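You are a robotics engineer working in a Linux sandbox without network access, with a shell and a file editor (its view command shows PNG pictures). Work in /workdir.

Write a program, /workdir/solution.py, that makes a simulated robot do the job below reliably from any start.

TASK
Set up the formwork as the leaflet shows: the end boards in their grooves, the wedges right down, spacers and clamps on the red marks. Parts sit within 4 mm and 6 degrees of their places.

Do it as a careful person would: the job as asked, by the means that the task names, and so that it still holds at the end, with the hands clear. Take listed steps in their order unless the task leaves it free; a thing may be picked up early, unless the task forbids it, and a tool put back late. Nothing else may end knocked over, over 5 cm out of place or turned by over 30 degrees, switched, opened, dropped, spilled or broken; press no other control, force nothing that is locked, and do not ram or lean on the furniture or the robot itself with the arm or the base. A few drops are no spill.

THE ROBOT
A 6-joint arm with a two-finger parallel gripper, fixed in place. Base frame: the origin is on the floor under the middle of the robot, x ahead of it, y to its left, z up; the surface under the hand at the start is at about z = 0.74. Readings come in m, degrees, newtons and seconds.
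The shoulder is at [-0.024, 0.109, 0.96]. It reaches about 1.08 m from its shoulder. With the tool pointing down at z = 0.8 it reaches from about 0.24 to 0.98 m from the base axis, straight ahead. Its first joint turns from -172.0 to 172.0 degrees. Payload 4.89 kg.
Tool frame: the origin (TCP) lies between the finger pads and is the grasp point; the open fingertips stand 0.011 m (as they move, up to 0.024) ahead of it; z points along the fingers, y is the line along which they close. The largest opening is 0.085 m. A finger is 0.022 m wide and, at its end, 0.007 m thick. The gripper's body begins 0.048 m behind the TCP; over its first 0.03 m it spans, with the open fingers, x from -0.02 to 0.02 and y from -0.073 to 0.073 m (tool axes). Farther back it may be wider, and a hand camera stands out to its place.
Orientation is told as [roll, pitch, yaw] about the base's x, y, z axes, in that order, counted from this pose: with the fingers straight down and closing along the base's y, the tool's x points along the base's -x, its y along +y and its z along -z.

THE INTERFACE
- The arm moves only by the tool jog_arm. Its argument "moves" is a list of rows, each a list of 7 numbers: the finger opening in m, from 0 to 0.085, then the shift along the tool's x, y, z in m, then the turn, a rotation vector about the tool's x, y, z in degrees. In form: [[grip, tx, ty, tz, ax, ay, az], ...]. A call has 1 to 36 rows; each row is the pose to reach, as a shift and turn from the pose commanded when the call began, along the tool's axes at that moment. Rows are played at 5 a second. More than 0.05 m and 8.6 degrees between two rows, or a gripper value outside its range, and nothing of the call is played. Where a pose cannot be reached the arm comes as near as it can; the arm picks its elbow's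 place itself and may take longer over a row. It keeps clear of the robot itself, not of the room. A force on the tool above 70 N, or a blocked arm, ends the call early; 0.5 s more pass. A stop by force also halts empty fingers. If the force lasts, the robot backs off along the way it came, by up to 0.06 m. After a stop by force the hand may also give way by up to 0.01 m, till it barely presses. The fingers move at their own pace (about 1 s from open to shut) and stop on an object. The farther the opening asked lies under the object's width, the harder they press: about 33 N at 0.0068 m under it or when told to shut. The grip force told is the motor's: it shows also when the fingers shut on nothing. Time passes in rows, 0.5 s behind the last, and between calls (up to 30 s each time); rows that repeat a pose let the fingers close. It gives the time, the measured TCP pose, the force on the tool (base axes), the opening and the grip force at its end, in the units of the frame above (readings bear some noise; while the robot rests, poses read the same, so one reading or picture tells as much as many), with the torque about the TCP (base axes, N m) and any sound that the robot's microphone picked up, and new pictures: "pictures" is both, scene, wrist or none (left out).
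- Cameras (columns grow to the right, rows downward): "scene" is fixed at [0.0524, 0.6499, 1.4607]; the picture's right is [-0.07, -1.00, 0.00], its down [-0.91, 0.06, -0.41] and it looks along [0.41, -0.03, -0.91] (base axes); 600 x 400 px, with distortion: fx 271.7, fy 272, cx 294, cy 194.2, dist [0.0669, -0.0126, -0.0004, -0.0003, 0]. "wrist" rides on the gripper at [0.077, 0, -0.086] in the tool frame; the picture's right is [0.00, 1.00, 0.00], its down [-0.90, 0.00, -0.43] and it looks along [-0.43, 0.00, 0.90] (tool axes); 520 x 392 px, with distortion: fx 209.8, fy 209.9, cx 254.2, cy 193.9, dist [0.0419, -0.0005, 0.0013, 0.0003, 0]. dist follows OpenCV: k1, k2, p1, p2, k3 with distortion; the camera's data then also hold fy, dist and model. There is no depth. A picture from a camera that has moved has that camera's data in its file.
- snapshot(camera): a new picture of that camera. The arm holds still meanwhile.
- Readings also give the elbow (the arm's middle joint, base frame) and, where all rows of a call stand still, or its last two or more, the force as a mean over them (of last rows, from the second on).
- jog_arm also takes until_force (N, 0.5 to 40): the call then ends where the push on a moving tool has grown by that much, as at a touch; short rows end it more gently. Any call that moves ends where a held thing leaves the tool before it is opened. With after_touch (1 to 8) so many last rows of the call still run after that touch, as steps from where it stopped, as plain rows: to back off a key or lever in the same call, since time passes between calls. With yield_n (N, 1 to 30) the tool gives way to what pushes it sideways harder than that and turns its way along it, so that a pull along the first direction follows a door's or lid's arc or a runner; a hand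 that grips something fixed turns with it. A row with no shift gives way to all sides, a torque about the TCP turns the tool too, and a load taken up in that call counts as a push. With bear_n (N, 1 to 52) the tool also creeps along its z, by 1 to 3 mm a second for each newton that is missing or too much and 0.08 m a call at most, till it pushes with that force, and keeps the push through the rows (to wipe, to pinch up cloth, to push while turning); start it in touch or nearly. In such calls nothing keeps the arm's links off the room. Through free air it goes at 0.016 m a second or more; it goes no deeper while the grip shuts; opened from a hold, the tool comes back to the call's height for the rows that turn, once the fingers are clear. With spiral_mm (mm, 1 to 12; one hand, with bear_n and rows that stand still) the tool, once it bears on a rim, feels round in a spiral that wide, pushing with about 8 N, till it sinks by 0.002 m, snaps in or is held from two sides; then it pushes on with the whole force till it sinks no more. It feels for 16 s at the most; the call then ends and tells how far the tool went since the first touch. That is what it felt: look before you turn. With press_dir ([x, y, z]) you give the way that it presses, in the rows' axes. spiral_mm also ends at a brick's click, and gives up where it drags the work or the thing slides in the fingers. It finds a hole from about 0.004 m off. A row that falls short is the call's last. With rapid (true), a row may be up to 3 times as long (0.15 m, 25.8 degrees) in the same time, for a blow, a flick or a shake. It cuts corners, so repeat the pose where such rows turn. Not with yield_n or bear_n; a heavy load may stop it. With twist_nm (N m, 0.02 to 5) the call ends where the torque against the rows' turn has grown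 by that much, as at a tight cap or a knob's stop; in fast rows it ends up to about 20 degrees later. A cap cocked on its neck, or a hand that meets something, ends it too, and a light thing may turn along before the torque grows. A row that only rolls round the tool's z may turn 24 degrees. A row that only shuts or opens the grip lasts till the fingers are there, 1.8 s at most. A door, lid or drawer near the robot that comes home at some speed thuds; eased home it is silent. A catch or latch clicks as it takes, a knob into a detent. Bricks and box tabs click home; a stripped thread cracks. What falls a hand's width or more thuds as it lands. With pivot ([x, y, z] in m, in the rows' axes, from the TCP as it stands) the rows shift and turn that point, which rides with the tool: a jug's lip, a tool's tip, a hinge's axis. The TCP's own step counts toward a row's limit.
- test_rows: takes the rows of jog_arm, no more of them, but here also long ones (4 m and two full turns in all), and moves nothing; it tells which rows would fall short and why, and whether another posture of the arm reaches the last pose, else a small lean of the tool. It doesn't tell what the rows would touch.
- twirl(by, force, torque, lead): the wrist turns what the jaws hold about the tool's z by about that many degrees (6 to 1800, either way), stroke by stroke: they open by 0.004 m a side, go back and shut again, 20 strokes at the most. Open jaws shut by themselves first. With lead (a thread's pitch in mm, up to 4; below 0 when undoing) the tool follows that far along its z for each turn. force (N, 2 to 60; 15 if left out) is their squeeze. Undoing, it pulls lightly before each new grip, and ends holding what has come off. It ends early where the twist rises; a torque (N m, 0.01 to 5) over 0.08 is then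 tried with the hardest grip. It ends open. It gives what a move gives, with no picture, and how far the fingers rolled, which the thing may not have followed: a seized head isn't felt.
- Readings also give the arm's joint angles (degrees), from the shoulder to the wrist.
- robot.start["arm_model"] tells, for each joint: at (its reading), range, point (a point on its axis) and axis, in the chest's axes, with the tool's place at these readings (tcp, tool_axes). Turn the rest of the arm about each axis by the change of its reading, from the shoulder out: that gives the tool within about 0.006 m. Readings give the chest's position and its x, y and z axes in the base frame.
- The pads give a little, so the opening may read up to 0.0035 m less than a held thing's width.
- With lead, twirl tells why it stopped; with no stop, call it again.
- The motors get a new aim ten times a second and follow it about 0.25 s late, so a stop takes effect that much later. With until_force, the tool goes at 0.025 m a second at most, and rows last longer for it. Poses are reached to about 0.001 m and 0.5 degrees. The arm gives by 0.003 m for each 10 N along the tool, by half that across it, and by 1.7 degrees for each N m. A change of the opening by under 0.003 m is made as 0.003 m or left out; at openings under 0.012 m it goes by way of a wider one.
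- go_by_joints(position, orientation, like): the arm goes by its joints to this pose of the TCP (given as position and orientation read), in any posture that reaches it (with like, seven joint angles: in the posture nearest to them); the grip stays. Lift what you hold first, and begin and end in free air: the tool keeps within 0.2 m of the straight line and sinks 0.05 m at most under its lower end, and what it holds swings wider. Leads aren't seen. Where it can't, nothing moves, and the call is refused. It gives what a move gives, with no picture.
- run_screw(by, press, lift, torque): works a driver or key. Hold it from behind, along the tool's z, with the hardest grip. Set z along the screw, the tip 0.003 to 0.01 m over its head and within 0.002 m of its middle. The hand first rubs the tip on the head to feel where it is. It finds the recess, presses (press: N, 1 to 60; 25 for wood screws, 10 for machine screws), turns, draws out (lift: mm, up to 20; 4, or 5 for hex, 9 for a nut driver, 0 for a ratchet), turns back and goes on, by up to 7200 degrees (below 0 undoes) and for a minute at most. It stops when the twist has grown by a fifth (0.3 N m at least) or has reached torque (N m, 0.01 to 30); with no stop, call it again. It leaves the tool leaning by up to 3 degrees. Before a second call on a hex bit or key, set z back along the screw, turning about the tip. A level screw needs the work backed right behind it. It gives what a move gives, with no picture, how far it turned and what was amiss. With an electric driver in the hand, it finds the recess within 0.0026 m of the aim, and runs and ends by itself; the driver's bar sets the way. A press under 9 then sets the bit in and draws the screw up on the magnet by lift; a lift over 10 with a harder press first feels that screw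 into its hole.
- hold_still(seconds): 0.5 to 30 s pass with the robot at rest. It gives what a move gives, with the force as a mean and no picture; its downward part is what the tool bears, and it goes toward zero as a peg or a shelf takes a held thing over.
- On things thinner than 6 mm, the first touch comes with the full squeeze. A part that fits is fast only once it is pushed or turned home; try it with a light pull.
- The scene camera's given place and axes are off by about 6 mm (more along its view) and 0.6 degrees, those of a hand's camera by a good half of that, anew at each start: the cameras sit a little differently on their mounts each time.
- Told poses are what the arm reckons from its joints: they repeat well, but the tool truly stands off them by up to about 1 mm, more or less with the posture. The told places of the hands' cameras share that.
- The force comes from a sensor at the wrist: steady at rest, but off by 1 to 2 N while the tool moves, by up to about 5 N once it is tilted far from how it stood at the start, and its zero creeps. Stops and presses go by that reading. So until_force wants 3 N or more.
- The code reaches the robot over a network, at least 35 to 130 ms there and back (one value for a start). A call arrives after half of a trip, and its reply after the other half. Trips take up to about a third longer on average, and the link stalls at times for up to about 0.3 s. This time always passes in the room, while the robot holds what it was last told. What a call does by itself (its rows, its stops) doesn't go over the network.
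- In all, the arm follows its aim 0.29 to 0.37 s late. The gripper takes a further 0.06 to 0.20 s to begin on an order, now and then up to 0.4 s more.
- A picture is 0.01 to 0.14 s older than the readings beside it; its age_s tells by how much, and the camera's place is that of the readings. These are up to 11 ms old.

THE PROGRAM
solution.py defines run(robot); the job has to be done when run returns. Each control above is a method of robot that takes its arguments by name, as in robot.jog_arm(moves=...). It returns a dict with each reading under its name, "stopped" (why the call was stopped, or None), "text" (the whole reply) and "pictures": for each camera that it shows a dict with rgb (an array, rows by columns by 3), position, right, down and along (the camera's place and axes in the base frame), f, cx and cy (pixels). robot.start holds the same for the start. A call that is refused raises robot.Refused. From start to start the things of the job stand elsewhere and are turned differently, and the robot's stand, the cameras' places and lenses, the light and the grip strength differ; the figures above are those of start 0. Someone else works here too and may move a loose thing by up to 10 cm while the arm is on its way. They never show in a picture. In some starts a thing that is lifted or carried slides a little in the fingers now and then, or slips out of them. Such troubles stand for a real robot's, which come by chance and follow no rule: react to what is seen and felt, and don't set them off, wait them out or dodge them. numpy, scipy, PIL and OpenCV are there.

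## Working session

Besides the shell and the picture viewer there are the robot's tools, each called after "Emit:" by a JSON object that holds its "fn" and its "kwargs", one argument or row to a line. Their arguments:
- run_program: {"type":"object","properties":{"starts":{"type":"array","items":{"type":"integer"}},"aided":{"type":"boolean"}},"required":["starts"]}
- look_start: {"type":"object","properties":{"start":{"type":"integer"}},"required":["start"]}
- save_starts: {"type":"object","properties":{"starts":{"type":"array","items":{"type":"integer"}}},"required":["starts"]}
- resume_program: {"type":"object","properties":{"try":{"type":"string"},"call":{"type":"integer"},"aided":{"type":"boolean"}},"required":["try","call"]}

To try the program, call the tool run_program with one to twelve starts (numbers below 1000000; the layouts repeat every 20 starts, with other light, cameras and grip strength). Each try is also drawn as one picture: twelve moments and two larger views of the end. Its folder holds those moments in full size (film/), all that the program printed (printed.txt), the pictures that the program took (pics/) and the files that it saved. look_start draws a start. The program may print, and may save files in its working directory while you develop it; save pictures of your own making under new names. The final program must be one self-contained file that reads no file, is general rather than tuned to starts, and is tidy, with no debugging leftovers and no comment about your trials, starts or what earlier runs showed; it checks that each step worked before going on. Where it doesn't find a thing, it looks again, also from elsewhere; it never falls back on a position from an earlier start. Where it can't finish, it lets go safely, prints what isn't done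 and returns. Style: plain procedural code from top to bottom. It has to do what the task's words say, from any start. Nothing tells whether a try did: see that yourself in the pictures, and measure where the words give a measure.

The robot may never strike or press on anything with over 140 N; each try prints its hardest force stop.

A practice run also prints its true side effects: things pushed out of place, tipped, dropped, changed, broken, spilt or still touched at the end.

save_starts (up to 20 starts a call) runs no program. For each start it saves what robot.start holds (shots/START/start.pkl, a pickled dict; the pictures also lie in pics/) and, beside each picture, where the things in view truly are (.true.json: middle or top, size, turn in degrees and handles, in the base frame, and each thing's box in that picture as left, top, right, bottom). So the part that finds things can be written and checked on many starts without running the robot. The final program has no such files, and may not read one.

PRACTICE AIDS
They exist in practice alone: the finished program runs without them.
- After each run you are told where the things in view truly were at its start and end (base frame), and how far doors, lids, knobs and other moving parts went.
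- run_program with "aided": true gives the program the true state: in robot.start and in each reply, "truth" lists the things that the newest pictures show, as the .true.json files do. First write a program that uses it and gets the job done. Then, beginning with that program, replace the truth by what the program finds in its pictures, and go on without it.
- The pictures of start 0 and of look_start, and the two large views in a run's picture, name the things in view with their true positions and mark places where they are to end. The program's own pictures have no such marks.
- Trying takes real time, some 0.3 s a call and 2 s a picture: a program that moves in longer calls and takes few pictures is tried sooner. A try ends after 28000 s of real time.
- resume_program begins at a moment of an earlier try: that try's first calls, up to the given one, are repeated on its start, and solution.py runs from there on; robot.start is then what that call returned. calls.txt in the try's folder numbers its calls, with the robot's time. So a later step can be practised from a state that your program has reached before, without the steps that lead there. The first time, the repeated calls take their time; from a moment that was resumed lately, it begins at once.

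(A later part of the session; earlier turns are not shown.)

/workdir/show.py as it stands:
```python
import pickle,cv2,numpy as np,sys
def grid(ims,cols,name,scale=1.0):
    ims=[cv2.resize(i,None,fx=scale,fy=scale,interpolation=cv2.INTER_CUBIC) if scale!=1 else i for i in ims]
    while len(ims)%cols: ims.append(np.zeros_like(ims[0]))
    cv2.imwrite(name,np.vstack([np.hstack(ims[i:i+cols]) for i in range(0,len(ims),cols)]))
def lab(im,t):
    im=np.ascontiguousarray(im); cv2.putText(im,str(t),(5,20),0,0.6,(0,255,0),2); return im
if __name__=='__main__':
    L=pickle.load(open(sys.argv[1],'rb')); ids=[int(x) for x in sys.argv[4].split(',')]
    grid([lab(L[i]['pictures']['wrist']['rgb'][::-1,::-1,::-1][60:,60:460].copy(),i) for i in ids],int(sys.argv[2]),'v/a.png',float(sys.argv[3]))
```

```bash
cd /workdir && cat src/c_find.py src/d_move.py
```

```text
# ---------------------------------------------------------------- finding things

# Ranges of log(red / green) and log(green / blue), counted from the table's grey.
COLOURS = dict(plate=(0.45, 1.6, -0.35, 0.45), leaflet=(-0.12, 0.16, -0.1, 0.3), stand=(0.03, 0.28, 0.13, 0.56),
               rack=(0.03, 0.28, 0.13, 0.56), side=(-0.1, 0.42, 0.33, 2), end=(0.08, 0.56, -0.08, 0.28), wedge=(0.24, 0.52, 0.2, 0.7),
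               spacer=(-0.07, 0.08, -0.09, 0.12), bar=(0.1, 0.4, 0.04, 0.45), pipe=(0.48, 1.1, 0.33, 1.5), clamp=(-0.07, 0.08, -0.1, 0.1))
PIXEL = 2.0
FIXED = ("plate", "wall", "leaflet")


def resting(kind, turn):
    """A part's pose when it rests on the floor, turned in a given way, with its middle over the origin."""
    shape = SHAPES[kind]
    pose = turn @ frame(-shape["middle"])
    return raised(pose, -carry(pose, shape["corners"])[:, 2].min())


# The ways in which a thing may rest: first the usual one, then those of a thing that has fallen.
UPRIGHT = np.eye(4)
FALLEN = dict(side=[spin(x=90), spin(x=-90)], end=[spin(x=90), spin(y=90)], wedge=[spin(x=86.6), spin(y=90)],
              spacer=[spin(x=90), spin(x=180)], bar=[UPRIGHT], pipe=[spin(y=90)], clamp=[spin(x=90), spin(x=180)])
USUAL = {kind: raised(UPRIGHT, dict(bar=16.5, wedge=3).get(kind, 0)) for kind in SHAPES}


def tinted(chroma, kind):
    low, high = np.reshape(COLOURS[kind], (2, 2)).T
    return ((chroma > low) & (chroma < high)).all(-1)


def outline_from_above(kind, rest):
    """The height of a resting thing's upper outline, and that outline's points and directions."""
    shape = SHAPES[kind]
    points, along = carry(rest, shape["edge"]), shape["along"] @ rest[:3, :3].T
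    if kind == "plate":
        keep = abs(points[:, 2] - MARKS[0][0, 2]) < 0.1
    elif kind == "leaflet":
        keep = (points[:, 2] < 3) & (points[:, 1] < -95)
    else:
        keep = ((shape["flanks"] @ (rest[2, :3] + 0.01)).prod(1) <= 0) & (abs(along[:, 2]) < 0.5)
        keep &= ~hidden(carry(inv(rest), (0, 0, 1e5)), shape["edge"] + 0.5 * rest[2, :3], shape["solids"])
        keep &= ~hidden(carry(inv(rest), (0, 0, 1e5)), shape["edge"], shape["solids"])
        keep &= points[:, 2] > np.percentile(points[keep, 2], 75) - 11
    return np.median(points[keep, 2]), points[keep, :2], np.arctan2(along[keep, 1], along[keep, 0])


def edge_map(views, kind, floor, z):
    """The edges beside a kind's colour, laid on a level plane and averaged over the pictures."""
    points = np.dstack([floor, np.full(floor.shape[:2], z)])
    total, count = np.zeros((*floor.shape[:2], 2), np.float32), np.full(floor.shape[:2], 0.7, np.float32)
    for view in views:
        pixels = project(view, points).astype(np.float32)
        ray = points - camera_of(view)[:3, 3]
        seen = lookup(view["free"], pixels, cv2.INTER_NEAREST) * np.clip(-3 * ray[..., 2] / norm(ray, axis=2) - 1.4, 0, 1)
        if not seen.any():
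            continue
        image = lookup(view["image"], pixels)
        dx, dy = (cv2.Sobel(image, -1, *order) / 8 / (image.mean(2, keepdims=True) + 25) for order in ((1, 0), (0, 1)))
        xx, yy, xy = (dx * dx).sum(2), (dy * dy).sum(2), (dx * dy).sum(2)
        beside = cv2.dilate(tinted(lookup(view["chroma"], pixels), kind).astype(np.uint8), np.ones((3, 3)))
        total += np.dstack([xx - yy, 2 * xy]) * (seen * beside / (xx + yy + (2 * view["grain"] + 0.03) ** 2))[..., None]
        count += seen
    return total / count[..., None]


def guesses(kind, rest, views, area, most):
    """The likeliest poses of a thing that rests in a given way within an area (frame, x0, x1, y0, y1)."""
    ground, x0, x1, y0, y1 = area
    height, points, direction = outline_from_above(kind, rest)
    half = int(norm(points, axis=1).max() / PIXEL) + 2
    grid = np.dstack(np.meshgrid(np.arange(x0 / PIXEL - half, x1 / PIXEL + half), np.arange(y0 / PIXEL - half, y1 / PIXEL + half))) * PIXEL
    edges = edge_map(views, kind, grid @ ground[:2, :2].T + ground[:2, 3], ground[2, 3] + height)
    best, best_yaw = np.full(grid.shape[:2], -1, np.float32), np.zeros(grid.shape[:2])
    yaws = np.arange(-30, 30, 1.0) if kind == "leaflet" else np.linspace(0, 180, int(1.6 * half), endpoint=False)
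    for yaw in yaws:
        cells = (points @ spin(z=yaw)[:2, :2].T / PIXEL + half).round().astype(int)
        angle = 2 * (direction + np.radians(yaw + 90))
        match = 0
        for layer, values in enumerate((np.cos(angle), np.sin(angle))):
            kernel = np.zeros((2 * half + 1,) * 2, np.float32)
            np.add.at(kernel, (cells[:, 1], cells[:, 0]), values / len(points))
            match = match + cv2.filter2D(edges[..., layer], -1, kernel, borderType=cv2.BORDER_CONSTANT)
        best_yaw[match > best] = yaw
        best = np.maximum(best, match)
    peaks = (best == cv2.dilate(best, np.ones((7, 7)))) & (best > 0.08)
    peaks[:half], peaks[-half:], peaks[:, :half], peaks[:, -half:] = False, False, False, False
    order = np.argsort(-best[peaks])[:most]
    return [ground @ frame((*place, 0), (0, 0, yaw)) @ rest for place, yaw in zip(grid[peaks][order], best_yaw[peaks][order])]


def rate(kind, pose, views, others=()):
    """How well the pictures bear a pose out: by edges, by colour, and how many full views that rests on."""
    shape = SHAPES[kind]
    edges, colours = [], []
    for view in views:
        edges.append(support(view, kind, pose, others))
        toward = carry(inv(pose), camera_of(view)[:3, 3]) - shape["skin"]
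        front = (toward * shape["facing"]).sum(1) > 0.3 * norm(toward, axis=1)
        skin = shape["skin"][front][::max(1, front.sum() // 120)]
        skin = skin[in_sight(view, kind, pose, skin, others)]
        if len(skin):
            colours.append(tinted(lookup(view["chroma"], project(view, carry(pose, skin))), kind))
    edges = np.concatenate(edges)
    if len(edges) < 15 or not colours:
        return 0.0, 0.0, 0.0
    crisp = (shape["flanks"] == 0).all((1, 2))
    return edges.mean(), np.concatenate(colours).mean(), len(edges) / (0.6 * crisp.sum() + 0.1 * (~crisp).sum())




def facing(views, kind, pose, most=6):
    """The nearest pictures that have a thing in their frame."""
    shape = SHAPES[kind]
    points = carry(pose, shape["probes"][::len(shape["probes"]) // 20])
    worth = [lookup(view["free"], project(view, points), cv2.INTER_NEAREST).mean()
             / norm(camera_of(view)[:3, 3] - points.mean(0)) for view in views]
    return [views[index] for index in np.argsort(worth)[::-1][:most] if worth[index] > 0]


def merit(kind, pose, views, others):
    """One figure for how surely a thing has a pose."""
    edges, colour, amount = rate(kind, pose, views, others)
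    return edges * min(1, colour / 0.55) * amount / (amount + 0.12)


def evidence(kind, pose, views, others=()):
    """The count of edge points that the pictures show, less those that they should show and don't."""
    return sum((support(view, kind, pose, others) - 0.35).sum() for view in views)


def half_turned(kind, pose):
    middle = frame(carry(pose, SHAPES[kind]["middle"]))
    return middle @ spin(z=180) @ inv(middle) @ pose


def check_grooves(thing, views, margin):
    """Turns a side board's pose round if the pictures show its grooves on the other face."""
    if thing["kind"] == "side" and abs(thing["pose"][2, 2]) > 0.9:
        others, turned = obstacles(thing), half_turned("side", thing["pose"])
        if evidence("side", turned, views, others) > evidence("side", thing["pose"], views, others) + margin:
            thing["pose"] = fit("side", turned, views, others, reaches=(2, 1.5))


def overlaps(kind, pose, things):
    points = np.vstack([SHAPES[kind]["probes"], SHAPES[kind]["core"]])
    return gap(np.insert(carry(pose, points), 3, 0, 1), things, 0) < -2.8


def on_bench(kind, pose):
    x, y, _ = carry(inv(state["plate"]["pose"]) @ pose, SHAPES[kind]["middle"])
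    return abs(x) < 605 and -410 < y < 440


def candidates(kind, rest, views, area, most):
    """Fitted poses, each with the pictures that show it, for a thing that rests in a given way."""
    known = obstacles()
    doubt = np.add(ON_TABLE, (0, 0, 3 * (kind == "wedge"), 0, 0, 0))
    reaches = (12, 8, 5, 3, 2, 1.5) if kind == "leaflet" else (3, 2, 1.5)
    for guess in guesses(kind, rest, views, area, most):
        near = facing(views, kind, guess)
        if not near or not on_bench(kind, guess) or rate(kind, guess, near, known)[1] < 0.15:
            continue
        starts = [guess] if np.allclose(rest[:3, :3], np.eye(3)) else [guess, half_turned(kind, guess)]
        pose = max((fit(kind, start, near, known, doubt, reaches=reaches) for start in starts), key=lambda each: merit(kind, each, near, known))
        if kind == "leaflet" or not overlaps(kind, pose, known):
            yield pose, near


def lacking(kind=None):
    return [thing for thing in state["things"] if thing["pose"] is None and kind in (None, thing["kind"])]


def search(views, area, kinds=None):
    """Gives poses to the things that lack one, the best borne out first. Fallen ones come second."""
    found, wanted = [], lacking()
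    for sure, fallen in ((0.54, False), (0.42, True)):
        for kind in filter(lacking, kinds or SHAPES):
            for rest in [resting(kind, turn) for turn in FALLEN.get(kind, ())] if fallen else [USUAL[kind]]:
                found += [[None, kind, pose, near] for pose, near in candidates(kind, rest, views, area, 6)]
        while found:
            for entry in found:
                if entry[0] is None:
                    entry[0] = merit(*entry[1:], obstacles())
            worth, kind, pose, near = max(found, key=lambda entry: entry[0])
            if worth < sure:
                break
            thing = lacking(kind)[0]
            thing["pose"] = pose
            found = [entry for entry in found if lacking(entry[1]) and not overlaps(entry[1], entry[2], [thing])]
            for entry in found:
                if norm(entry[2][:3, 3] - pose[:3, 3]) < SHAPES[kind]["radius"] + 100:
                    entry[0] = None
    for thing in wanted:
        if thing["pose"] is not None:
            check_grooves(thing, facing(views, thing["kind"], thing["pose"]), 0)


def lose(thing):
    thing.update(last=thing["pose"], pose=None, place=None)


def review(views, within=350):
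    """Refits the loose things that some pictures show well; those that are gone lose their pose."""
    for thing in obstacles():
        kind, pose, others = thing["kind"], thing["pose"], obstacles(thing)
        near = [view for view in facing(views, kind, pose) if norm(camera_of(view)[:3, 3] - pose[:3, 3]) < within]
        if kind in FIXED or thing["place"] or not near or rate(kind, pose, near, others)[2] < 0.3:
            continue
        height = 2 if kind == "wedge" and len(near) > 2 else 0.15
        thing["pose"] = fit(kind, pose, near, others, (2, 2, height, 0.02, 0.02, 2), reaches=(4, 3, 2, 1.5))
        check_grooves(thing, near, 8)
        if merit(kind, thing["pose"], near, others) < 0.3:
            lose(thing)
# ---------------------------------------------------------------- moving

DOWN = spin(y=180)


def note(reply):
    """Keeps a reply's readings."""
    tool = np.eye(4)
    tool[:3, :3] = Rotation.from_euler("xyz", reply["orientation"], degrees=True).as_matrix()
    state["tool"] = frame(np.array(reply["position"]) * 1000) @ tool @ DOWN
    state["opening"] = min(reply["width"] * 1000, 85.3)
    state["force"] = np.array(reply.get("mean force") or reply["force"], float)
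    state["reply"] = reply
    return reply


def play(poses, grip=None, **options):
    """Plays tool poses as rows; tells whether all were played to the end."""
    if grip is not None:
        state["grip"] = float(np.clip(grip, 0, 85))
    for first in range(0, len(poses), 36):
        batch = poses[first:first + 36]
        steps = [inv(state["aim"]) @ pose for pose in batch]
        rows = [[state["grip"] / 1000, *(step[:3, 3] / 1000).tolist(), *turn_of(step).tolist()] for step in steps]
        reply = note(state["robot"].jog_arm(moves=rows, **options))
        miss = inv(batch[-1]) @ state["tool"]
        if reply["stopped"] or norm(miss[:3, 3]) > 12 or norm(turn_of(miss)) > 4:
            state["aim"] = state["tool"]
            return False
        state["aim"] = batch[-1]
    return True


def lean_and_yaw(tool):
    """Splits the tool's turn into a lean and a yaw, the yaw counted so as to pass the wrist's free range."""
    axis = np.cross((0, 0, -1), tool[:3, 2])
    lean = axis / max(norm(axis), 1e-9) * np.degrees(np.arctan2(norm(axis), -tool[2, 2]))
    joints = posture(tool)
    middle = joints["swing"] - joints["roll"] if joints else heading(tool[:3, 3]) - 12
    return np.r_[lean[:2], middle + wrap(heading(-(spin(*-lean) @ tool)[:3, 0]) - middle)]


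def glide(start, goal, step=45.0, turn=8.0):
    """Poses along a straight line that speed up and slow down smoothly."""
    first, last = (np.r_[pose[:3, 3], lean_and_yaw(pose)] for pose in (start, goal))
    span = last - first
    count = int(1.5 * max(norm(span[:3]) / step, (norm(span[3:5]) + abs(span[5])) / turn)) + 1
    share = np.arange(1, count + 1) / count
    return [frame(p[:3], (p[3], p[4], 0)) @ spin(z=p[5]) @ DOWN for p in first + span * (share ** 2 * (3 - 2 * share))[:, None]]


def bulk(tool, opening, load):
    """Balls (x, y, z, radius) for the hand and its load, which is given as (kind, pose in the tool)."""
    balls = hand_balls(round(opening))
    if load is not None:
        balls = np.vstack([balls, np.insert(carry(load[1], SHAPES[load[0]]["probes"]), 3, 0, 1)])
    return np.c_[carry(tool, balls[:, :3]), balls[:, 3]]


def gap(balls, things, limit=40.0):
    """The least gap between some balls and the things, up to a limit."""
    least = limit
    for thing in things:
        shape, pose = SHAPES[thing["kind"]], thing["pose"]
        local = (balls[:, :3] - pose[:3, 3]) @ pose[:3, :3]
        near = (abs(local - shape["middle"]) - shape["half"]).max(1) - balls[:, 3] < least
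        if near.any():
            least = min(least, (distance(local[near], shape["solids"]) - balls[near, 3]).min())
    return least


def headroom(balls):
    return (balls[:, 2] - balls[:, 3]).min() - state["table"]


def clearance(tool, opening, things, load=None, limit=40.0):
    """The least gap between the arm, the hand and its load, and the table and the things."""
    joints = posture(tool)
    if joints is None:
        return -100.0
    balls = np.vstack([bulk(tool, opening, load), joints["balls"]])
    return min(headroom(balls), gap(balls, things, limit))


def route(start, goal, opening, load=None):
    """A clear way from one tool pose to another: up, across above all loose things, and down."""
    things = obstacles()

    def leg_is_clear(first, last, need, growth, wanted):
        return all(clearance(pose, opening, things, load, wanted) >= min(wanted, need + growth * norm(pose[:3, 3] - first[:3, 3]))
                   for pose in glide(first, last, 20, 6)[::-1])

    ends = (start, goal)
    needs = [max(clearance(end, opening, things, load), 0) - 1.5 for end in ends]
    top = max(end[2, 3] + max(0, 110 - headroom(bulk(end, opening, load))) for end in ends)
    for wanted in (24.0, 9.0):
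        for rise in (0, 25, 55, 100, 160, 230):
            stops = []
            for end, need in zip(ends, needs):
                above = raised(end, top + rise - end[2, 3])
                drawn = [(shifted(above, -share * end[:3, 3] * (1, 1, 0)), 0.15 * (share > 0)) for share in (0, 0.03, 0.07, 0.13, 0.2)]
                stops.append(next((stop for stop, growth in drawn if clearance(stop, opening, things, load, wanted) >= wanted
                                   and leg_is_clear(end, stop, need, growth, wanted)), None))
            if all(stop is not None for stop in stops) and leg_is_clear(*stops, wanted, 0, wanted):
                return glide(start, stops[0]) + glide(*stops) + glide(stops[1], goal) + [goal]
    return None


def obstacles(*but):
    return [thing for thing in state["things"] if thing["pose"] is not None and not any(thing is other for other in but)]


def travel(goal, grip=None):
    """Takes the hand, with what it holds, to a pose by a clear way."""
    held = state["held"]
    load = held and (held["thing"]["kind"], held["pose"])
    path = route(state["aim"], goal, max(state["opening"], grip or 0), load)
    if path is None:
        raise Trouble("there is no clear way for the hand")
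    if not play(path, grip):
        raise Trouble("the hand was stopped on its way")


def slide(goal, grip=None):
    """A short straight move in free air."""
    if not play(glide(state["aim"], goal, 14, 4) + [goal], grip):
        raise Trouble("the hand was stopped on its way")


def creep(goal, force, step=2.0):
    """A slow straight move that ends at a touch; tells whether it got to the end without one."""
    move = inv(state["aim"]) @ goal
    count = int(np.clip(norm(move[:3, 3]) / step, 2, 36))
    shares = np.arange(1, count + 1) / count
    return play([state["aim"] @ frame(move[:3, 3] * share, turn_of(move) * share) for share in shares], until_force=force)


def backed(tool, by):
    return tool @ frame((0, 0, -by))


def snap(camera="wrist"):
    reply = state["robot"].snapshot(camera=camera)
    if camera == "scene":
        return make_view(reply["pictures"][camera])
    return make_view(reply["pictures"][camera], state["tool"], state["opening"])


def looking(target, yaw, away, pitch):
    """The tool pose from which the hand camera has a point in the free middle of its picture."""
    tool = spin(z=yaw) @ spin(y=pitch) @ DOWN
    return frame(np.array(target) - tool[:3, :3] @ (np.array((77, 0, -86)) + away * np.array((-0.26, 0, 0.966)))) @ tool


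def view_of(target, yaw=None, away=370, pitches=(10, 0, -10, -20, -30, -40)):
    """Takes a picture of a point from above; gives a list with that one, or an empty list."""
    for pitch in pitches:
        tool = looking(target, heading(target) if yaw is None else yaw, away, pitch)
        if clearance(tool, 85, obstacles()) > 20 and route(state["aim"], tool, 85):
            travel(tool, 85)
            return [snap()]
    return []
```

```bash
cd /workdir && cat src/e_plan.py src/f_form.py x_dev.py h.py
```

```text
# ---------------------------------------------------------------- planning grasps

# Where a part can be held: the point, the yaw of the closing line from the part's y, the width
# there, how far the fingertips may reach past the point, and what speaks against that hold.
HOLDS = dict(
    side=[((x, 0, 58), 0, 20.8, (10, 4), abs(x) / 12) for x in (0, -20, 20)],
    end=[((x, 0, 58), 0, 14.8, (10, 4), abs(x) / 10) for x in (0, -15, 15, -30, 30)],
    wedge=[((0, y, 73), 90, 35, (10, 4), abs(y) / 6) for y in (0, -4, 4, -7, 7)] + [((0, 0, 77), 0, 19.5, (8, 3), 4)],
    spacer=[((x, 0, 19), 0, 22, (7, 3), abs(x) / 5) for x in (0, -8, 8, -15, 15, -24, 24, -40, 40)],
    bar=[((x, 0, 0), 0, 10.4, (7, 3), abs(x) / 12) for x in (0, -15, 15, -35, 35)],
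    pipe=[((0, 0, 56), 0, 25, (10, 4), 0)],
    clamp=[((x, 0, 36), 0, 19.4, (8, 3), abs(x) / 10) for x in (0, -15, 15)])

# The turns about its middle that leave a part looking the same.
SAME = dict(
    side=[UPRIGHT, spin(y=180)], end=[UPRIGHT, spin(z=180), spin(x=180), spin(y=180)],
    wedge=[UPRIGHT, spin(z=180)], spacer=[UPRIGHT, spin(z=180)], clamp=[UPRIGHT, spin(z=180)],
    bar=[spin(z=flip) @ spin(x=roll) for flip in (0, 180) for roll in range(0, 360, 4)],
    pipe=[spin(x=flip) @ spin(z=turn) for flip in (0, 180) for turn in range(0, 360, 15)])

LOOK = 85.0
RELEASE = 8.0


def alike(kind, pose):
    middle = frame(SHAPES[kind]["middle"])
    return [pose @ middle @ turn @ inv(middle) for turn in SAME[kind]]


def slant(tool):
    return np.degrees(np.arccos(np.clip(-tool[2, 2], -1, 1)))


def slant_cost(tool):
    return slant(tool) / 15 + (slant(tool) / 30) ** 2


def pose_cost(tools, opening, things):
    """What speaks against some tool poses: tight gaps, a stretched arm, a twisted wrist."""
    least = 6.0
    for tool in tools:
        least = clearance(tool, opening, things, limit=least)
        if least < 1.2:
            return np.inf
    joints = [posture(tool) for tool in tools]
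    bend, roll = min(each["bend"] for each in joints), max(abs(each["roll"]) for each in joints)
    return (6 - least) ** 2 / 3 + max(0, 32 - bend) / 5 + roll / 200 + max(0, roll - 145) / 8


def best_setting(kind, in_hand, width, goals, things, bound=np.inf):
    """Of some goals, the one that suits a hold best, as (cost, goal); the goal is None if none does."""
    back = inv(in_hand)
    options = [(goal["cost"] + slant_cost(goal["pose"] @ back), index) for index, goal in enumerate(goals)
               if goal["pose"][2, :3] @ back[:3, 2] < -0.35]
    best = bound, None
    for cost, index in sorted(options):
        if cost >= best[0]:
            break
        goal = goals[index]
        tool = goal["pose"] @ back
        way = [shifted(tool, goal["way"] * goal["hover"] * share) for share in (0, 1.0, 0.5)]
        cost += pose_cost(way + [backed(tool, 30)], width + RELEASE, things)
        if cost < best[0] and posture(raised(way[1], 30)):
            best = cost, goal
    return best


def best_grasp(thing, goals, bound=np.inf):
    """The best way to take a thing so that it can be set at one of some goals; None if there is none."""
    kind, others = thing["kind"], obstacles(thing)
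    poses, options = alike(kind, thing["pose"]), []
    for point, yaw, width, depths, cost in HOLDS[kind]:
        for tilt in np.arange(-97.5, 98, 7.5):
            for flip in (0, 180) if kind == "side" else (0,):
                for depth in depths:
                    grasp = frame(point, (0, 0, yaw + flip)) @ spin(y=tilt) @ DOWN @ frame((0, 0, depth - fingertip(width)))
                    options += [(cost + (depths[0] - depth) / 4 + slant_cost(pose @ grasp), pose, grasp, width)
                                for pose in poses if pose[2, :3] @ grasp[:3, 2] < -0.4]
    best, settings = None, {}
    for cost, pose, grasp, width in sorted(options, key=lambda option: option[0]):
        tool = pose @ grasp
        if cost >= bound:
            break
        if not all(posture(each) for each in (tool, raised(tool, 45), backed(tool, LOOK))):
            continue
        if id(grasp) not in settings:
            settings[id(grasp)] = best_setting(kind, inv(grasp), width, goals, others)[0]
        cost += settings[id(grasp)]
        way = [tool, backed(tool, 25), backed(tool, 55), backed(tool, LOOK), raised(tool, 45)]
        for slack in (16, 11, 7):
            if cost + (16 - slack) / 6 >= bound:
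                break
            total = cost + (16 - slack) / 6 + pose_cost(way, width + slack, others)
            if total < bound and gap(bulk(tool, width + slack, None), [thing]) > 1.2:
                bound = total
                best = dict(thing=thing, cost=total, turn=inv(thing["pose"]) @ pose, grasp=grasp, width=width, opening=width + slack)
    return best


# ---------------------------------------------------------------- the form

# The leaflet's steps. A place is a kind of part and a side of the plate.
STEPS = [(kind, side) for kind in ("side", "end", "wedge", "spacer", "bar", "pipe", "clamp") for side in (1, -1)]
NAMES = dict(side="side board", end="end board", wedge="wedge", spacer="spacer", bar="bar", pipe="pipe", clamp="clamp")

# How far above its place a part waits for the last look, and how far above it it first meets a rim.
HOVER = dict(side=32, end=80, wedge=80, spacer=80, bar=62, pipe=26, clamp=40)
ENTRY = dict(side=13, end=70, wedge=38, spacer=70, bar=10, pipe=14, clamp=30)


def home(place):
    """Where the leaflet puts a part."""
    kind, side = place
    return state["plate"]["pose"] @ dict(
        side=frame((0, side * 62.6, FLOOR), (0, 0, 90 + side * 90)), end=frame((side * 125, 0, FLOOR), (0, 0, 90)),
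        wedge=frame((side * 38, -78.4, FLOOR + 0.3), (3.4, 0, 0)), spacer=frame((side * 85, 0, FLOOR), (0, 0, 90)),
        bar=frame((0, side * 25, FLOOR + 22.2)), pipe=frame((side * 35, 0, FLOOR)),
        clamp=frame((side * 85, 0, RIM - 30.2), (0, 0, 90)))[kind]


def part_at(place):
    return next((thing for thing in state["things"] if thing["place"] == place), None)


def spanning(kind, first, last, z):
    """The level pose, at a height over the table, whose x runs through two points."""
    return frame((*(first + last)[:2] / 2, state["table"] + z), (0, 0, heading(last - first)))


def point_of(place, point):
    """A point of a set part, given as it would lie in the plate's frame if the part were right at home."""
    part = part_at(place)
    return carry(part["pose"] @ inv(home(place)) @ state["plate"]["pose"], point)


def target(place):
    """Where to set a part so that it fits those that are set already."""
    kind, side = place
    plate = state["plate"]["pose"]
    if place == ("side", -1):
        return shifted(home(place), -2 * plate[:3, 1])
    if kind in ("end", "spacer", "clamp"):
        x, _, z = carry(inv(plate), home(place)[:3, 3])
        first, last = (point_of(("side", s), (x, s * 58, RIM)) for s in BOTH)
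        if kind == "end":
            return spanning(kind, first, last, z)
        return shifted(home(place), plate[:3, 1] * carry(inv(plate), (first + last) / 2)[1])
    if kind == "bar":
        pose = spanning(kind, *(point_of(("spacer", s), (s * 85, side * 25, FLOOR + 22)) for s in BOTH), FLOOR + 22.2)
        return pose @ frame((-carry(inv(plate), pose[:3, 3])[0], 0, 0))
    return home(place)


def goals_for(place):
    """The poses in which a part may be let go at its place, each with the way in and a cost.

    The back board and the wedges go in aslant, along the rail and the blocks. A spacer may be let
    go on one edge, leaning inward so that the knuckles clear the end board, and a wedge part way down.
    """
    kind, side = place
    plate, pose = state["plate"]["pose"], target(place)
    way = plate[:3, :3] @ (0, -0.09 if kind == "wedge" or place == ("side", 1) else 0, 1)
    variants = [(pose, 0, 0)]
    if kind == "spacer":
        edge = plate @ frame((side * 74, 0, FLOOR))
        variants += [(edge @ spin(y=-side * lean) @ inv(edge) @ pose, 0, lean / 6) for lean in (6, 9, 12, 15, 18)]
    if kind == "wedge":
        variants += [(shifted(pose, way * short), short, 2 + short / 4) for short in (6, 12)]
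    return [dict(pose=each, rest=final, way=way, hover=HOVER[kind] - short, cost=cost, place=place)
            for variant, short, cost in variants for each, final in zip(alike(kind, variant), alike(kind, pose))]


def offset(kind, pose, wanted):
    """How far a part is off a pose, in mm at its middle and in degrees, and its pose as named nearest to that."""
    named = max(alike(kind, pose), key=lambda each: np.trace(wanted[:3, :3].T @ each[:3, :3]))
    middle, axis = SHAPES[kind]["middle"], dict(bar=0, pipe=2).get(kind)
    turn = norm(turn_of(inv(wanted) @ named))
    if axis is not None:
        turn = np.degrees(np.arcsin(min(1, norm(np.cross(wanted[:3, axis], named[:3, axis])))))
    return norm(carry(named, middle) - carry(wanted, middle)), turn, named




import pickle, time, traceback, copy
np.set_printoptions(precision=1, suppress=True, linewidth=200)
LOG, TXT = [], []
_print = print
def print(*a):
    _print(*a); say('PRINT', *a)
def say(*a):
    TXT.append(f"[{state.get('reply', {}).get('clock', 0):.0f} c{state.get('calls', 0)} p{len(LOG)}] " + ' '.join(str(x) for x in a))
def loc(T):
    L = inv(state['plate']['pose']) @ T
    return f"{L[:3, 3]} {Rotation.from_matrix(L[:3, :3]).as_euler('xyz', degrees=True)}"
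def six(T): return f"{T[:3, 3]}{turn_of(T)}"
def hook(name, after=None, before=None):
    f = globals()[name]
    def g(*a, **k):
        ctx = before(*a, **k) if before else None
        r = f(*a, **k)
        if after: after(r, ctx, *a, **k)
        return r
    globals()[name] = g
class Spy:
    def __init__(self, robot): self.r = robot; self.start = robot.start; self.Refused = robot.Refused
    def jog_arm(self, **k):
        state['calls'] = state.get('calls', 0) + 1
        r = self.r.jog_arm(**k)
        odd = [l for l in r['text'].split('\n') if ':' not in l or 'sound' in l or 'hear' in l]
        if (r['stopped'] and 'as much as was asked' not in r['stopped']) or odd: say('STOP', r['stopped'], odd, r['width'], r['force'])
        return r
    def snapshot(self, **k):
        state['calls'] = state.get('calls', 0) + 1
        r = self.r.snapshot(**k); h = state['held']
        LOG.append(dict(pic=r['pictures'][k['camera']], camera=k['camera'], tool=state['tool'], opening=state['opening'], truth=r.get('truth'), mount=state['mount'], table=state['table'], calls=state['calls'], grip=state['grip'],
                        things=[dict(t) for t in state['things']], held=h and dict(h, thing=dict(h['thing']))))
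        return r
hook('fill', before=lambda p: say('=== fill', p))
hook('search', after=lambda r, c, *a, **k: say('search', f'{time.process_time() - c[1]:.0f}s', *[f"\n      {t['kind']} {loc(t['pose'])}" for t in c[0] if t['pose'] is not None and (len(c[0]) < 6 or abs(t['pose'][2, 2]) < 0.9)], 'lacking', [t['kind'] for t in lacking()]), before=lambda *a, **k: (lacking(), time.process_time()))
hook('take', before=lambda plan, goals: say('take', loc(plan['thing']['pose']), 'cost %.1f' % plan['cost'], 'grasp', plan['grasp'][:3, 3], 'slant %.0f' % slant(plan['thing']['pose'] @ plan['turn'] @ plan['grasp']), plan['opening'], 'detour' * (goals[0]['place'] is None)),
     after=lambda r, c, *a: say('  taken', state['opening'], state['reply']['grip_force'], state['force']))
hook('review', before=lambda *a: [(t, t['pose']) for t in obstacles()],
     after=lambda r, c, *a: [say('  review', t['kind'], 'LOST ' + loc(p) if t['pose'] is None else six(inv(p) @ t['pose'])) for t, p in c if t['pose'] is None or norm(t['pose'][:3, 3] - p[:3, 3]) > 2.5])
hook('look_at_load', before=lambda: state['held']['pose'], after=lambda r, c: say('  inhand', six(inv(c) @ state['held']['pose'])))
hook('line_up', after=lambda r, c, goal, aside: say('  lined', six(inv(goal['pose']) @ r), 'goal', loc(goal['pose'])))
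hook('lower', after=lambda r, c, goal, pose: say('  lower', r, six(inv(pose) @ state['tool'] @ state['held']['pose']), state['force']))
hook('inspect', before=lambda: [(t, t['pose']) for t in obstacles() if t['place']],
     after=lambda r, c: [say('  inspect', t['kind'], 'LOST' if t['pose'] is None else f"{t['place']} {six(inv(home(t['place'])) @ t['pose'])}") for t, p in c if t['pose'] is None or norm(t['pose'][:3, 3] - p[:3, 3]) > 0.7 or not t.get('told') and not t.update(told=1)])
hook('press', before=lambda t: say('press', t['kind']))
_run = run
def run(robot):
    try:
        _run(Spy(robot))
    except Exception:
        print(traceback.format_exc()[-900:])
    finally:
        for p in STEPS:
            if part_at(p): say('END', p, six(inv(home(p)) @ part_at(p)['pose']))
        say('cpu', round(time.process_time()))
        open('trace.txt', 'w').write('\n'.join(TXT) + '\n')
        pickle.dump(dict(log=LOG, plate=state.get('plate'), things=state['things']), open('log.pkl', 'wb'))
import pickle,json,time,glob,sys
for f in sorted(glob.glob('src/[a-z]_*.py')): exec(compile(open(f).read(),f,'exec'))
from show import grid,lab
np.set_printoptions(precision=2,suppress=True,linewidth=160)
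NAMES={'side board':('side',180),'end board':('end',90),'oak wedge':('wedge',0),'bar spacer':('spacer',0),'reinforcing bar':('bar',90),'duct pipe':('pipe',0),'form clamp':('clamp',90),'wedge stand':('stand',0),'bar rack':('rack',90),'leaflet':('leaflet',0)}
def tpose(t):
    k,dy=NAMES[t['name']]; c=np.array(t['centre'])*1000
    if k=='bar': return k,frame(c,(0,0,t['yaw']+dy))
    return k,frame((c[0],c[1],t['foot_top_z'][0]*1000),(0,0,t['yaw']+dy))
def truth_things(lists):
    out=[]
    for L in lists:
        for t in L or []:
            if t['name'] not in NAMES: continue
            k,T=tpose(t)
            if not any(o['kind']==k and norm(o['pose'][:2,3]-T[:2,3])<5 for o in out): out.append(dict(kind=k,pose=T,tilt=t['tilt'] if k!='bar' else 0,raw=t))
    return out
def load(run):
    D=pickle.load(open(run+'/log.pkl','rb'))
    n=int(run.split('start')[1])%20
    state.update(mount=np.eye(4),balls={},table=740.,things=[],grip=85.)
    S=pickle.load(open(f'shots/{n}/start.pkl','rb')); learn_arm(S)
    V=[make_view(d['pic'],d['tool'],d['opening']) for d in D['log']]
    plate=dict(kind='plate',pose=D['plate']); calibrate(plate,V[:5])
    state['plate']=plate; state['table']=plate['pose'][2,3]
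    return V,plate,truth_things([d['truth'] for d in D['log']])
def draw(view,things,col=(0,255,0),scale=2,im=None,occl=True):
    if im is None: im=cv2.resize(view['image'].astype(np.uint8)[...,::-1],None,fx=scale,fy=scale,interpolation=cv2.INTER_CUBIC)
    for t in things:
        if t['pose'] is None: continue
        _,px,_=edges_in(view,t['kind'],t['pose'],[o for o in things if o is not t and o['pose'] is not None] if occl else [])
        for p in (px+0.5)*scale-0.5: cv2.circle(im,tuple(int(round(x)) for x in p),0 if scale<3 else 1,col,-1)
    return im
RUNS=['runs/005_start15']+sorted(glob.glob('runs/006_*'))
def PL(n):
    p=pickle.load(open('plates.pkl','rb'))[n]; a=np.hstack([np.ravel(x) for x in p])
    return frame((a[1],a[2],740),(0,0,a[-1]))
def getlog(run):
    global D; D=pickle.load(open(run+'/log.pkl','rb')); S=pickle.load(open(f"shots/{int(run.split('start')[1])%20}/start.pkl",'rb')); learn_arm(S); return D['log']
def at(L,i):
    e=L[i]; state.update(mount=e['mount'],table=e['table'],things=[dict(t) for t in e['things']],tool=e['tool'],aim=e['tool'],opening=e['opening'],held=e['held'] and dict(e['held']),grip=e.get('grip',85))
    state['plate']=state['things'][0] if state['things'] else None
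    return make_view(e['pic'],e['tool'],e['opening']) if e['camera']=='wrist' else make_view(e['pic'])
def tile(L,i,scale=2,crop=None,over=True,heldpose=None):
    v=at(L,i); im=cv2.resize(L[i]['pic']['rgb'][...,::-1],None,fx=scale,fy=scale,interpolation=cv2.INTER_CUBIC); h=state['held']
    if over:
        im=draw(v,[t for t in obstacles() if t['kind']!='wall'],scale=scale,im=im)
        if h: im=draw(v,[dict(kind=h['thing']['kind'],pose=state['tool']@(h['pose'] if heldpose is None else heldpose))],(255,255,0),scale,im)
    im=im[::-1,::-1]
    if crop: im=im[int(crop[2]*scale):int(crop[3]*scale),int(crop[0]*scale):int(crop[1]*scale)]
    return lab(im.copy(),i)
```

```bash
cd /workdir && cat src/g_task.py; cat t13.py t12.py
```

```text
# ---------------------------------------------------------------- looking around

SURVEY = [(-300, 130), (-480, 30), (-330, -80), (0, -230), (300, -180), (480, -120), (480, 80), (300, 20), (250, 240), (430, 260)]
SECOND_SURVEY = [(500, 300), (330, 330), (130, 180), (380, 130), (540, -10), (400, -290), (170, -250), (-130, -280),
                 (-430, -230), (-500, 200), (-330, 300), (-130, 180)]


def add_thing(kind, pose=None):
    state["things"].append(dict(kind=kind, pose=pose, place=None, last=None))
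    return state["things"][-1]


def find_plate(first):
    """Finds the plate in the scene picture, else with the hand camera from high up."""
    views = [first]
    for swing in (None, 20, 60, -20, -60):
        if swing is not None:
            travel(spin(z=swing) @ frame((480, 0, state["table"] + 340)) @ DOWN, 85)
            views = [snap("scene"), snap()]
        poses = [fit("plate", guess @ spin(z=turn), views, doubt=(20, 20, 6, 0.5, 0.5, 5), reaches=(3, 2, 1.5))
                 for guess in guesses("plate", UPRIGHT, views, (frame((0, 0, state["table"])), 100, 900, -700, 900), 4) for turn in (0, 180)]
        pose = max(poses, key=lambda each: rate("plate", each, views)[0], default=None)
        if pose is not None and rate("plate", pose, views)[0] > 0.58:
            return frame((*pose[:2, 3], state["table"]), (0, 0, heading(pose[:3, 0])))
    raise Trouble("the base plate was not found")


def measure_plate():
    """Looks at the plate from several sides, which also calibrates the hand camera."""
    plate = state["plate"]
    middle = carry(plate["pose"], (0, 0, FLOOR))
    views = []
    for turn, away, pitch in ((0, 300, 10), (0, 230, -15), (90, 250, -12), (150, 270, 15), (-90, 250, -12)):
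        views += view_of(middle, heading(middle) - 12 + turn, away, [pitch])
    if len(views) < 3:
        raise Trouble("the base plate is out of reach")
    calibrate(plate, views)
    if rate("plate", plate["pose"], views)[0] < 0.6:
        raise Trouble("the base plate could not be measured")
    state["table"] = plate["pose"][2, 3]
    return views


def find_things(views=()):
    """Looks for what has no pose: round where it was last, then all over the bench, then from other sides."""
    plate = state["plate"]["pose"]
    for thing in lacking():
        if thing["pose"] is None and thing["last"] is not None:
            spot = np.r_[thing["last"][:2, 3], state["table"]]
            near = [view for turn, away in ((0, 350), (50, 300), (-50, 300)) for view in view_of(spot, heading(spot) + turn, away)]
            review(near)
            search(near, (frame(spot), -170, 170, -170, 170), [thing["kind"]])
    views = list(views)
    for spots in (SURVEY, SECOND_SURVEY):
        if lacking():
            views += [view for spot in spots for view in view_of(carry(plate, (*spot, 0)))]
            review(views, 450)
            search(views, (plate, -620, 640, -400, 440))


def survey():
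    """Finds the plate, the leaflet and all parts."""
    state["plate"] = add_thing("plate", find_plate(make_view(state["robot"].start["pictures"]["scene"])))
    wall = add_thing("wall", state["plate"]["pose"])
    views = measure_plate()
    plate = wall["pose"] = state["plate"]["pose"]
    add_thing("leaflet")
    for x in (0, -150, 150):
        if lacking("leaflet"):
            views += view_of(carry(plate, (x, 200, 0)), away=400)
            search(views, (plate, -300, 300, 200, 420))
    if lacking("leaflet"):
        raise Trouble("the leaflet, which the arm has to keep clear of, was not found")
    for kind in ["stand", "rack"] + [kind for kind, _ in STEPS]:
        add_thing(kind)
    find_things(views)


def inspect():
    """Looks into the form from two places and refits the parts that are set; those not seen there lose their place."""
    plate = state["plate"]["pose"]
    views = [view for x in (50, -50) for view in view_of(carry(plate, (x, -5, FLOOR)), heading(plate[:3, 1]), 255, [12])]
    if not views:
        raise Trouble("the form cannot be seen")
    for view in views:
        view["told"] = inv(drift(view, [state["plate"]], obstacles(state["plate"]))) @ view["told"]
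    for thing in obstacles():
        if thing["place"]:
            kind, others = thing["kind"], obstacles(thing)
            tilt = 2 if kind in ("wedge", "end", "clamp") else 0.5
            pivot = frame(carry(thing["pose"], SHAPES[kind]["middle"]), turn_of(plate))
            thing["pose"] = fit(kind, thing["pose"], views, others, (3, 3, 1.5, tilt, tilt, 3), pivot, (4, 3, 2, 1.5))
            check_grooves(thing, views, 8)
            if merit(kind, thing["pose"], views, others) < 0.3:
                lose(thing)
            else:
                thing["pose"] = offset(kind, thing["pose"], home(thing["place"]))[2]
    review(views)


# ---------------------------------------------------------------- taking and setting a part

def take(plan, goals):
    """Looks at a part from close by, grasps it and lifts it."""
    thing = plan["thing"]
    for _ in range(3):
        tool = thing["pose"] @ plan["turn"] @ plan["grasp"]
        wide = clearance(backed(tool, LOOK), 85, obstacles()) > 10
        travel(backed(tool, LOOK), 85 if wide else plan["opening"])
        review([snap()])
        if lacking():
            raise Trouble("things are not where they were")
        seen = thing["pose"] @ plan["turn"] @ plan["grasp"]
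        if norm(seen[:3, 3] - tool[:3, 3]) < 5 and clearance(seen, plan["opening"], obstacles(thing)) > 0.8:
            break
        plan = best_grasp(thing, goals)
        if plan is None:
            raise Trouble("the part cannot be reached")
    else:
        raise Trouble("the part does not stay in one place")
    play([backed(seen, LOOK)], plan["opening"])
    if not creep(backed(seen, 35), 6, 5) or not creep(seen, 5, 3):
        raise Trouble("the fingers met something on the way to the part")
    play([seen], 0)
    if not -4.5 < state["opening"] - plan["width"] < 2:
        raise Trouble("the fingers did not close on the part")
    state["held"] = dict(thing=thing, pose=inv(plan["grasp"]), width=plan["width"])
    lose(thing)
    slide(raised(seen, 45))


def still_held():
    return state["held"] is not None and state["opening"] > state["held"]["width"] - 5


def look_at_load():
    """Takes a picture and finds how the part lies in the fingers; gives the picture with the part left out."""
    held, view = state["held"], snap()
    if not still_held():
        raise Trouble("the part slipped out of the fingers")
    kind, tool = held["thing"]["kind"], state["tool"]
    pads = tool @ frame((0, 0, fingertip(held["width"]) - 8))
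    options = [(0.1, fit_held(kind, tool @ held["pose"], view, pads, (0.8, 0.5, 0.5, 0.8, 0.5, 0.5), (5, 3, 2)))]
    for x, z in ((0, 0), (0, 4), (0, 9), (0, 15), (0, -4), (4, 0), (-4, 0), (5, 6), (-5, 6)):
        for pitch in (0, -4, 4, -9, 9, -16, 16, -24, 24):
            start = pads @ frame((x, 0, z), (0, pitch, 0)) @ inv(pads) @ tool @ held["pose"]
            options.append((-0.003 * (abs(x) + abs(z) + abs(pitch)), fit_held(kind, start, view, pads, (3, 0.5, 3, 0.8, 3, 0.5), (7, 4, 2))))
    worth, pose = max(((bonus + rate_held(kind, each, view), each) for bonus, each in options), key=lambda option: option[0])
    if worth < 0.35:
        raise Trouble("the part in the fingers was not made out")
    held["pose"] = inv(tool) @ pose
    for piece in SHAPES[kind]["pieces"]:
        blank(view, carry(pose, piece), 3)
    return view


def choose_goal(goals):
    held = state["held"]
    goal = best_setting(held["thing"]["kind"], held["pose"], held["width"], goals, obstacles())[1]
    if goal is None:
        raise Trouble("the part cannot be set as it lies in the fingers")
    return goal


def line_up(goal, aside):
    """Brings the held part right over its goal; gives the part's pose at the goal, as the arm reckons it there."""
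    pose = goal["pose"]
    for _ in range(4):
        tool = shifted(pose, goal["way"] * goal["hover"] + aside) @ inv(state["held"]["pose"])
        slide(tool)
        view = look_at_load()
        form = [thing for thing in obstacles() if thing["place"] or thing["kind"] == "plate"]
        pose = drift(view, form, ()) @ goal["pose"] if goal["place"] else pose
        miss = inv(tool) @ shifted(pose, goal["way"] * goal["hover"] + aside) @ inv(state["held"]["pose"])
        if norm(miss[:3, 3]) < 2.5 and norm(turn_of(miss)) < 2:
            slide(tool @ miss)
            return shifted(pose, aside)
    raise Trouble("the part does not keep still in the fingers")


def lower(goal, pose):
    """Lowers the held part till it bears; tells whether it got all the way down."""
    kind = state["held"]["thing"]["kind"]
    tool = pose @ inv(state["held"]["pose"])
    beyond = shifted(tool, -3 * goal["way"])
    entry = ENTRY[kind] - (HOVER[kind] - goal["hover"]) if goal["place"] else 0
    if goal["cost"] and kind == "wedge" and goal["place"] and goal["hover"] < HOVER[kind]:
        beyond = tool
    creep(beyond, 4)
    if 2 < state["tool"][2, 3] - tool[2, 3] < entry - 5:
        creep(beyond, 18, 1.5)
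    return state["tool"][2, 3] - tool[2, 3] < 2.5


def let_go(pose):
    """Opens the fingers a little and draws them back; the part is expected at a pose."""
    held = state["held"]
    play([state["aim"]], held["width"] + RELEASE)
    held["thing"]["pose"], state["held"] = pose, None
    slide(backed(state["aim"], 30))


def set_down(goals):
    """Carries the held part to the goal that suits it and lets it go there."""
    thing, plate = state["held"]["thing"], state["plate"]["pose"]
    goal = choose_goal(goals)
    travel(raised(shifted(goal["pose"], goal["way"] * goal["hover"]), 30) @ inv(state["held"]["pose"]))
    for aside in ((0, 0), (0, 0), (0.8, -0.8), (-0.8, 0.8), (-0.8, -0.8), (0.8, 0.8)):
        look_at_load()
        goal = choose_goal(goals)
        pose = line_up(goal, plate[:3, :2] @ aside)
        if lower(goal, pose):
            let_go(goal["rest"])
            thing["place"] = goal["place"]
            return
        if not still_held():
            raise Trouble("the part slipped out of the fingers")
        height = state["tool"][2, 3] - (pose @ inv(state["held"]["pose"]))[2, 3]
        slide(shifted(state["aim"], goal["way"] * (goal["hover"] + 10 - height)))
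    raise Trouble("the part does not go in")


def spare_goals(kind, rests):
    """Poses on the freest spot of the bench in front of the plate, turned every way."""
    plate = state["plate"]["pose"]
    spots = [carry(plate, (x, y, 0)) for x in range(-440, 441, 40) for y in range(-320, 1, 40)]
    spot = max((spot for spot in spots if 430 < norm(spot[:2]) < 760),
               key=lambda spot: gap(np.array([[*spot[:2], spot[2] + 15, 0]]), obstacles(), 220) - abs(norm(spot[:2]) - 580) / 5)
    poses = [frame(spot, (0, 0, yaw)) @ rest for rest in rests for yaw in range(0, 360, 45)]
    return [dict(pose=pose, rest=pose, way=np.array([0, 0, 1.0]), hover=25, cost=0, place=None) for pose in poses]


def rest_of(kind, pose):
    """The way of resting on the table that is nearest to a pose."""
    rests = [resting(kind, turn) for turn in [UPRIGHT, *FALLEN[kind]]]
    return max(rests, key=lambda rest: max(rest[2, :3] @ each[2, :3] for each in alike(kind, pose)))


def with_symmetry(kind, goals):
    return [dict(goal, pose=pose, rest=pose) for goal in goals for pose in alike(kind, goal["pose"])]


def detour(thing, goals):
    """Goals on a free spot from which a part can be taken anew for its place."""
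    kind, stops = thing["kind"], []
    rests = [rest_of(kind, thing["pose"])]
    if kind != "wedge" and not np.allclose(rests[0], resting(kind, UPRIGHT)):
        rests.append(resting(kind, UPRIGHT))
    pose = thing["pose"]
    for stop in spare_goals(kind, rests):
        thing["pose"] = stop["pose"]
        onward = best_grasp(thing, goals, 25)
        if onward:
            stops.append(dict(stop, cost=onward["cost"]))
    thing["pose"] = pose
    return with_symmetry(kind, stops)


def free_hand():
    """After trouble: puts a held part down on a free spot, or else opens the fingers and draws back."""
    held = state["held"]
    if held is not None:
        play([state["aim"]] * 4)
    if still_held():
        kind = held["thing"]["kind"]
        slide(raised(state["aim"], 30))
        set_down(with_symmetry(kind, spare_goals(kind, [rest_of(kind, state["tool"] @ held["pose"])])))
        return
    if held is not None:
        held["thing"]["last"], state["held"] = state["tool"], None
    if state["grip"] == 0:
        play([state["aim"]], state["opening"] + 12)
    if headroom(bulk(state["aim"], state["opening"], None)) < 110:
        play(glide(state["aim"], backed(state["aim"], 45), 10))


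def press(thing):
    """Pushes a part down with the shut fingertips."""
    top = carry(thing["pose"], (0, 0, 2 * SHAPES[thing["kind"]]["middle"][2]))
    plate = state["plate"]["pose"]
    tool = frame(top + (0, 0, fingertip(0)), (0, 0, heading(plate[:3, 1]))) @ DOWN
    travel(raised(tool, 22), 0)
    creep(raised(tool, -16), 20)
    slide(raised(state["aim"], 30))


def is_home(place, shift=3.0, turn=4.5):
    part = part_at(place)
    if part is None:
        return False
    off = offset(place[0], part["pose"], home(place))
    return off[0] < shift and off[1] < turn


def fill(place):
    """One attempt at getting a part to a place."""
    kind = place[0]
    find_things()
    part = part_at(place)
    if part is not None and kind in ("wedge", "clamp", "end") and part["pose"][2, 3] > home(place)[2, 3] + 1.5:
        press(part)
        inspect()
        return
    parts = [part] if part else [thing for thing in obstacles() if thing["kind"] == kind and not thing["place"]]
    if not parts:
        raise Trouble("none was found")
    goals, plan = goals_for(place), None
    for thing in parts:
        plan = best_grasp(thing, goals, plan["cost"] if plan else np.inf) or plan
    for thing in parts:
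        if plan is None or plan["cost"] > 20:
            stops = detour(thing, goals)
            other = best_grasp(thing, stops, plan["cost"] if plan else np.inf)
            if other:
                plan, goals = other, stops
                break
    if plan is None:
        raise Trouble("it cannot be taken as it lies")
    take(plan, goals)
    set_down(goals)
    if part_at(place):
        inspect()


def do_step(place):
    """Fills a place, trying again after trouble."""
    why = "it did not come to sit right"
    for _ in range(8):
        try:
            fill(place)
        except Trouble as trouble:
            why = str(trouble)
            print(f"{NAMES[place[0]]}: {why}")
            free_hand()
        if is_home(place):
            return
    if not is_home(place, 4, 6):
        raise Trouble(f"{NAMES[place[0]]}: {why}")


def run(robot):
    state.clear()
    state.update(robot=robot, mount=np.eye(4), table=740.0, things=[], held=None, grip=85.0)
    learn_arm(robot.start)
    note(robot.start)
    state["aim"] = state["tool"]
    try:
        survey()
        for place in STEPS:
            do_step(place)
    except Trouble as trouble:
        print("Stopped:", trouble)
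    undone = [NAMES[place[0]] for place in STEPS if not is_home(place, 4, 6)]
    print("Not done: " + ", ".join(undone) if undone else "The formwork is set up.")
exec(open('h.py').read())
L=getlog('runs/007_start1'); S=pickle.load(open('shots/1/start.pkl','rb')); note(S); C0=inv(state['tool'])@make_view(S['pictures']['wrist'])['told']
print(C0,{k:v for k,v in L[20]['pic'].items() if k!='rgb'})
for i in range(0,42):
    v=at(L,i); d=inv(state['tool'])@v['told']@inv(C0); print(i,d[:3,3],turn_of(d),L[i]['pic'].get('age_s'),end='\n' if i%2 else ' | ')
exec(open('h.py').read())
L=getlog(glob.glob('runs/'+sys.argv[1]+'*')[0]); ims=[]; last=None
for i in map(int,sys.argv[2].split(',')):
    v=at(L,i)
    if last is not None and L[i-1]['held']: state['held']['pose']=last
    p0=state['held']['pose']; k=state['held']['thing']['kind']; snap=lambda: make_view(L[i]['pic'],L[i]['tool'],L[i]['opening']); t0=time.time()
    try: look_at_load()
    except Trouble as e: print(e)
    last=state['held']['pose']; d=inv(p0)@last
    print(i,k,d[:3,3],turn_of(d),'%.2f -> %.2f'%(rate_held(k,state['tool']@p0,v),rate_held(k,state['tool']@last,v)),'%.1fs'%(time.time()-t0))
    ims.append(tile(L,i,2,(215,315,0,392),heldpose=last))
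grid(ims[-9:],9,'v/a.png')
```

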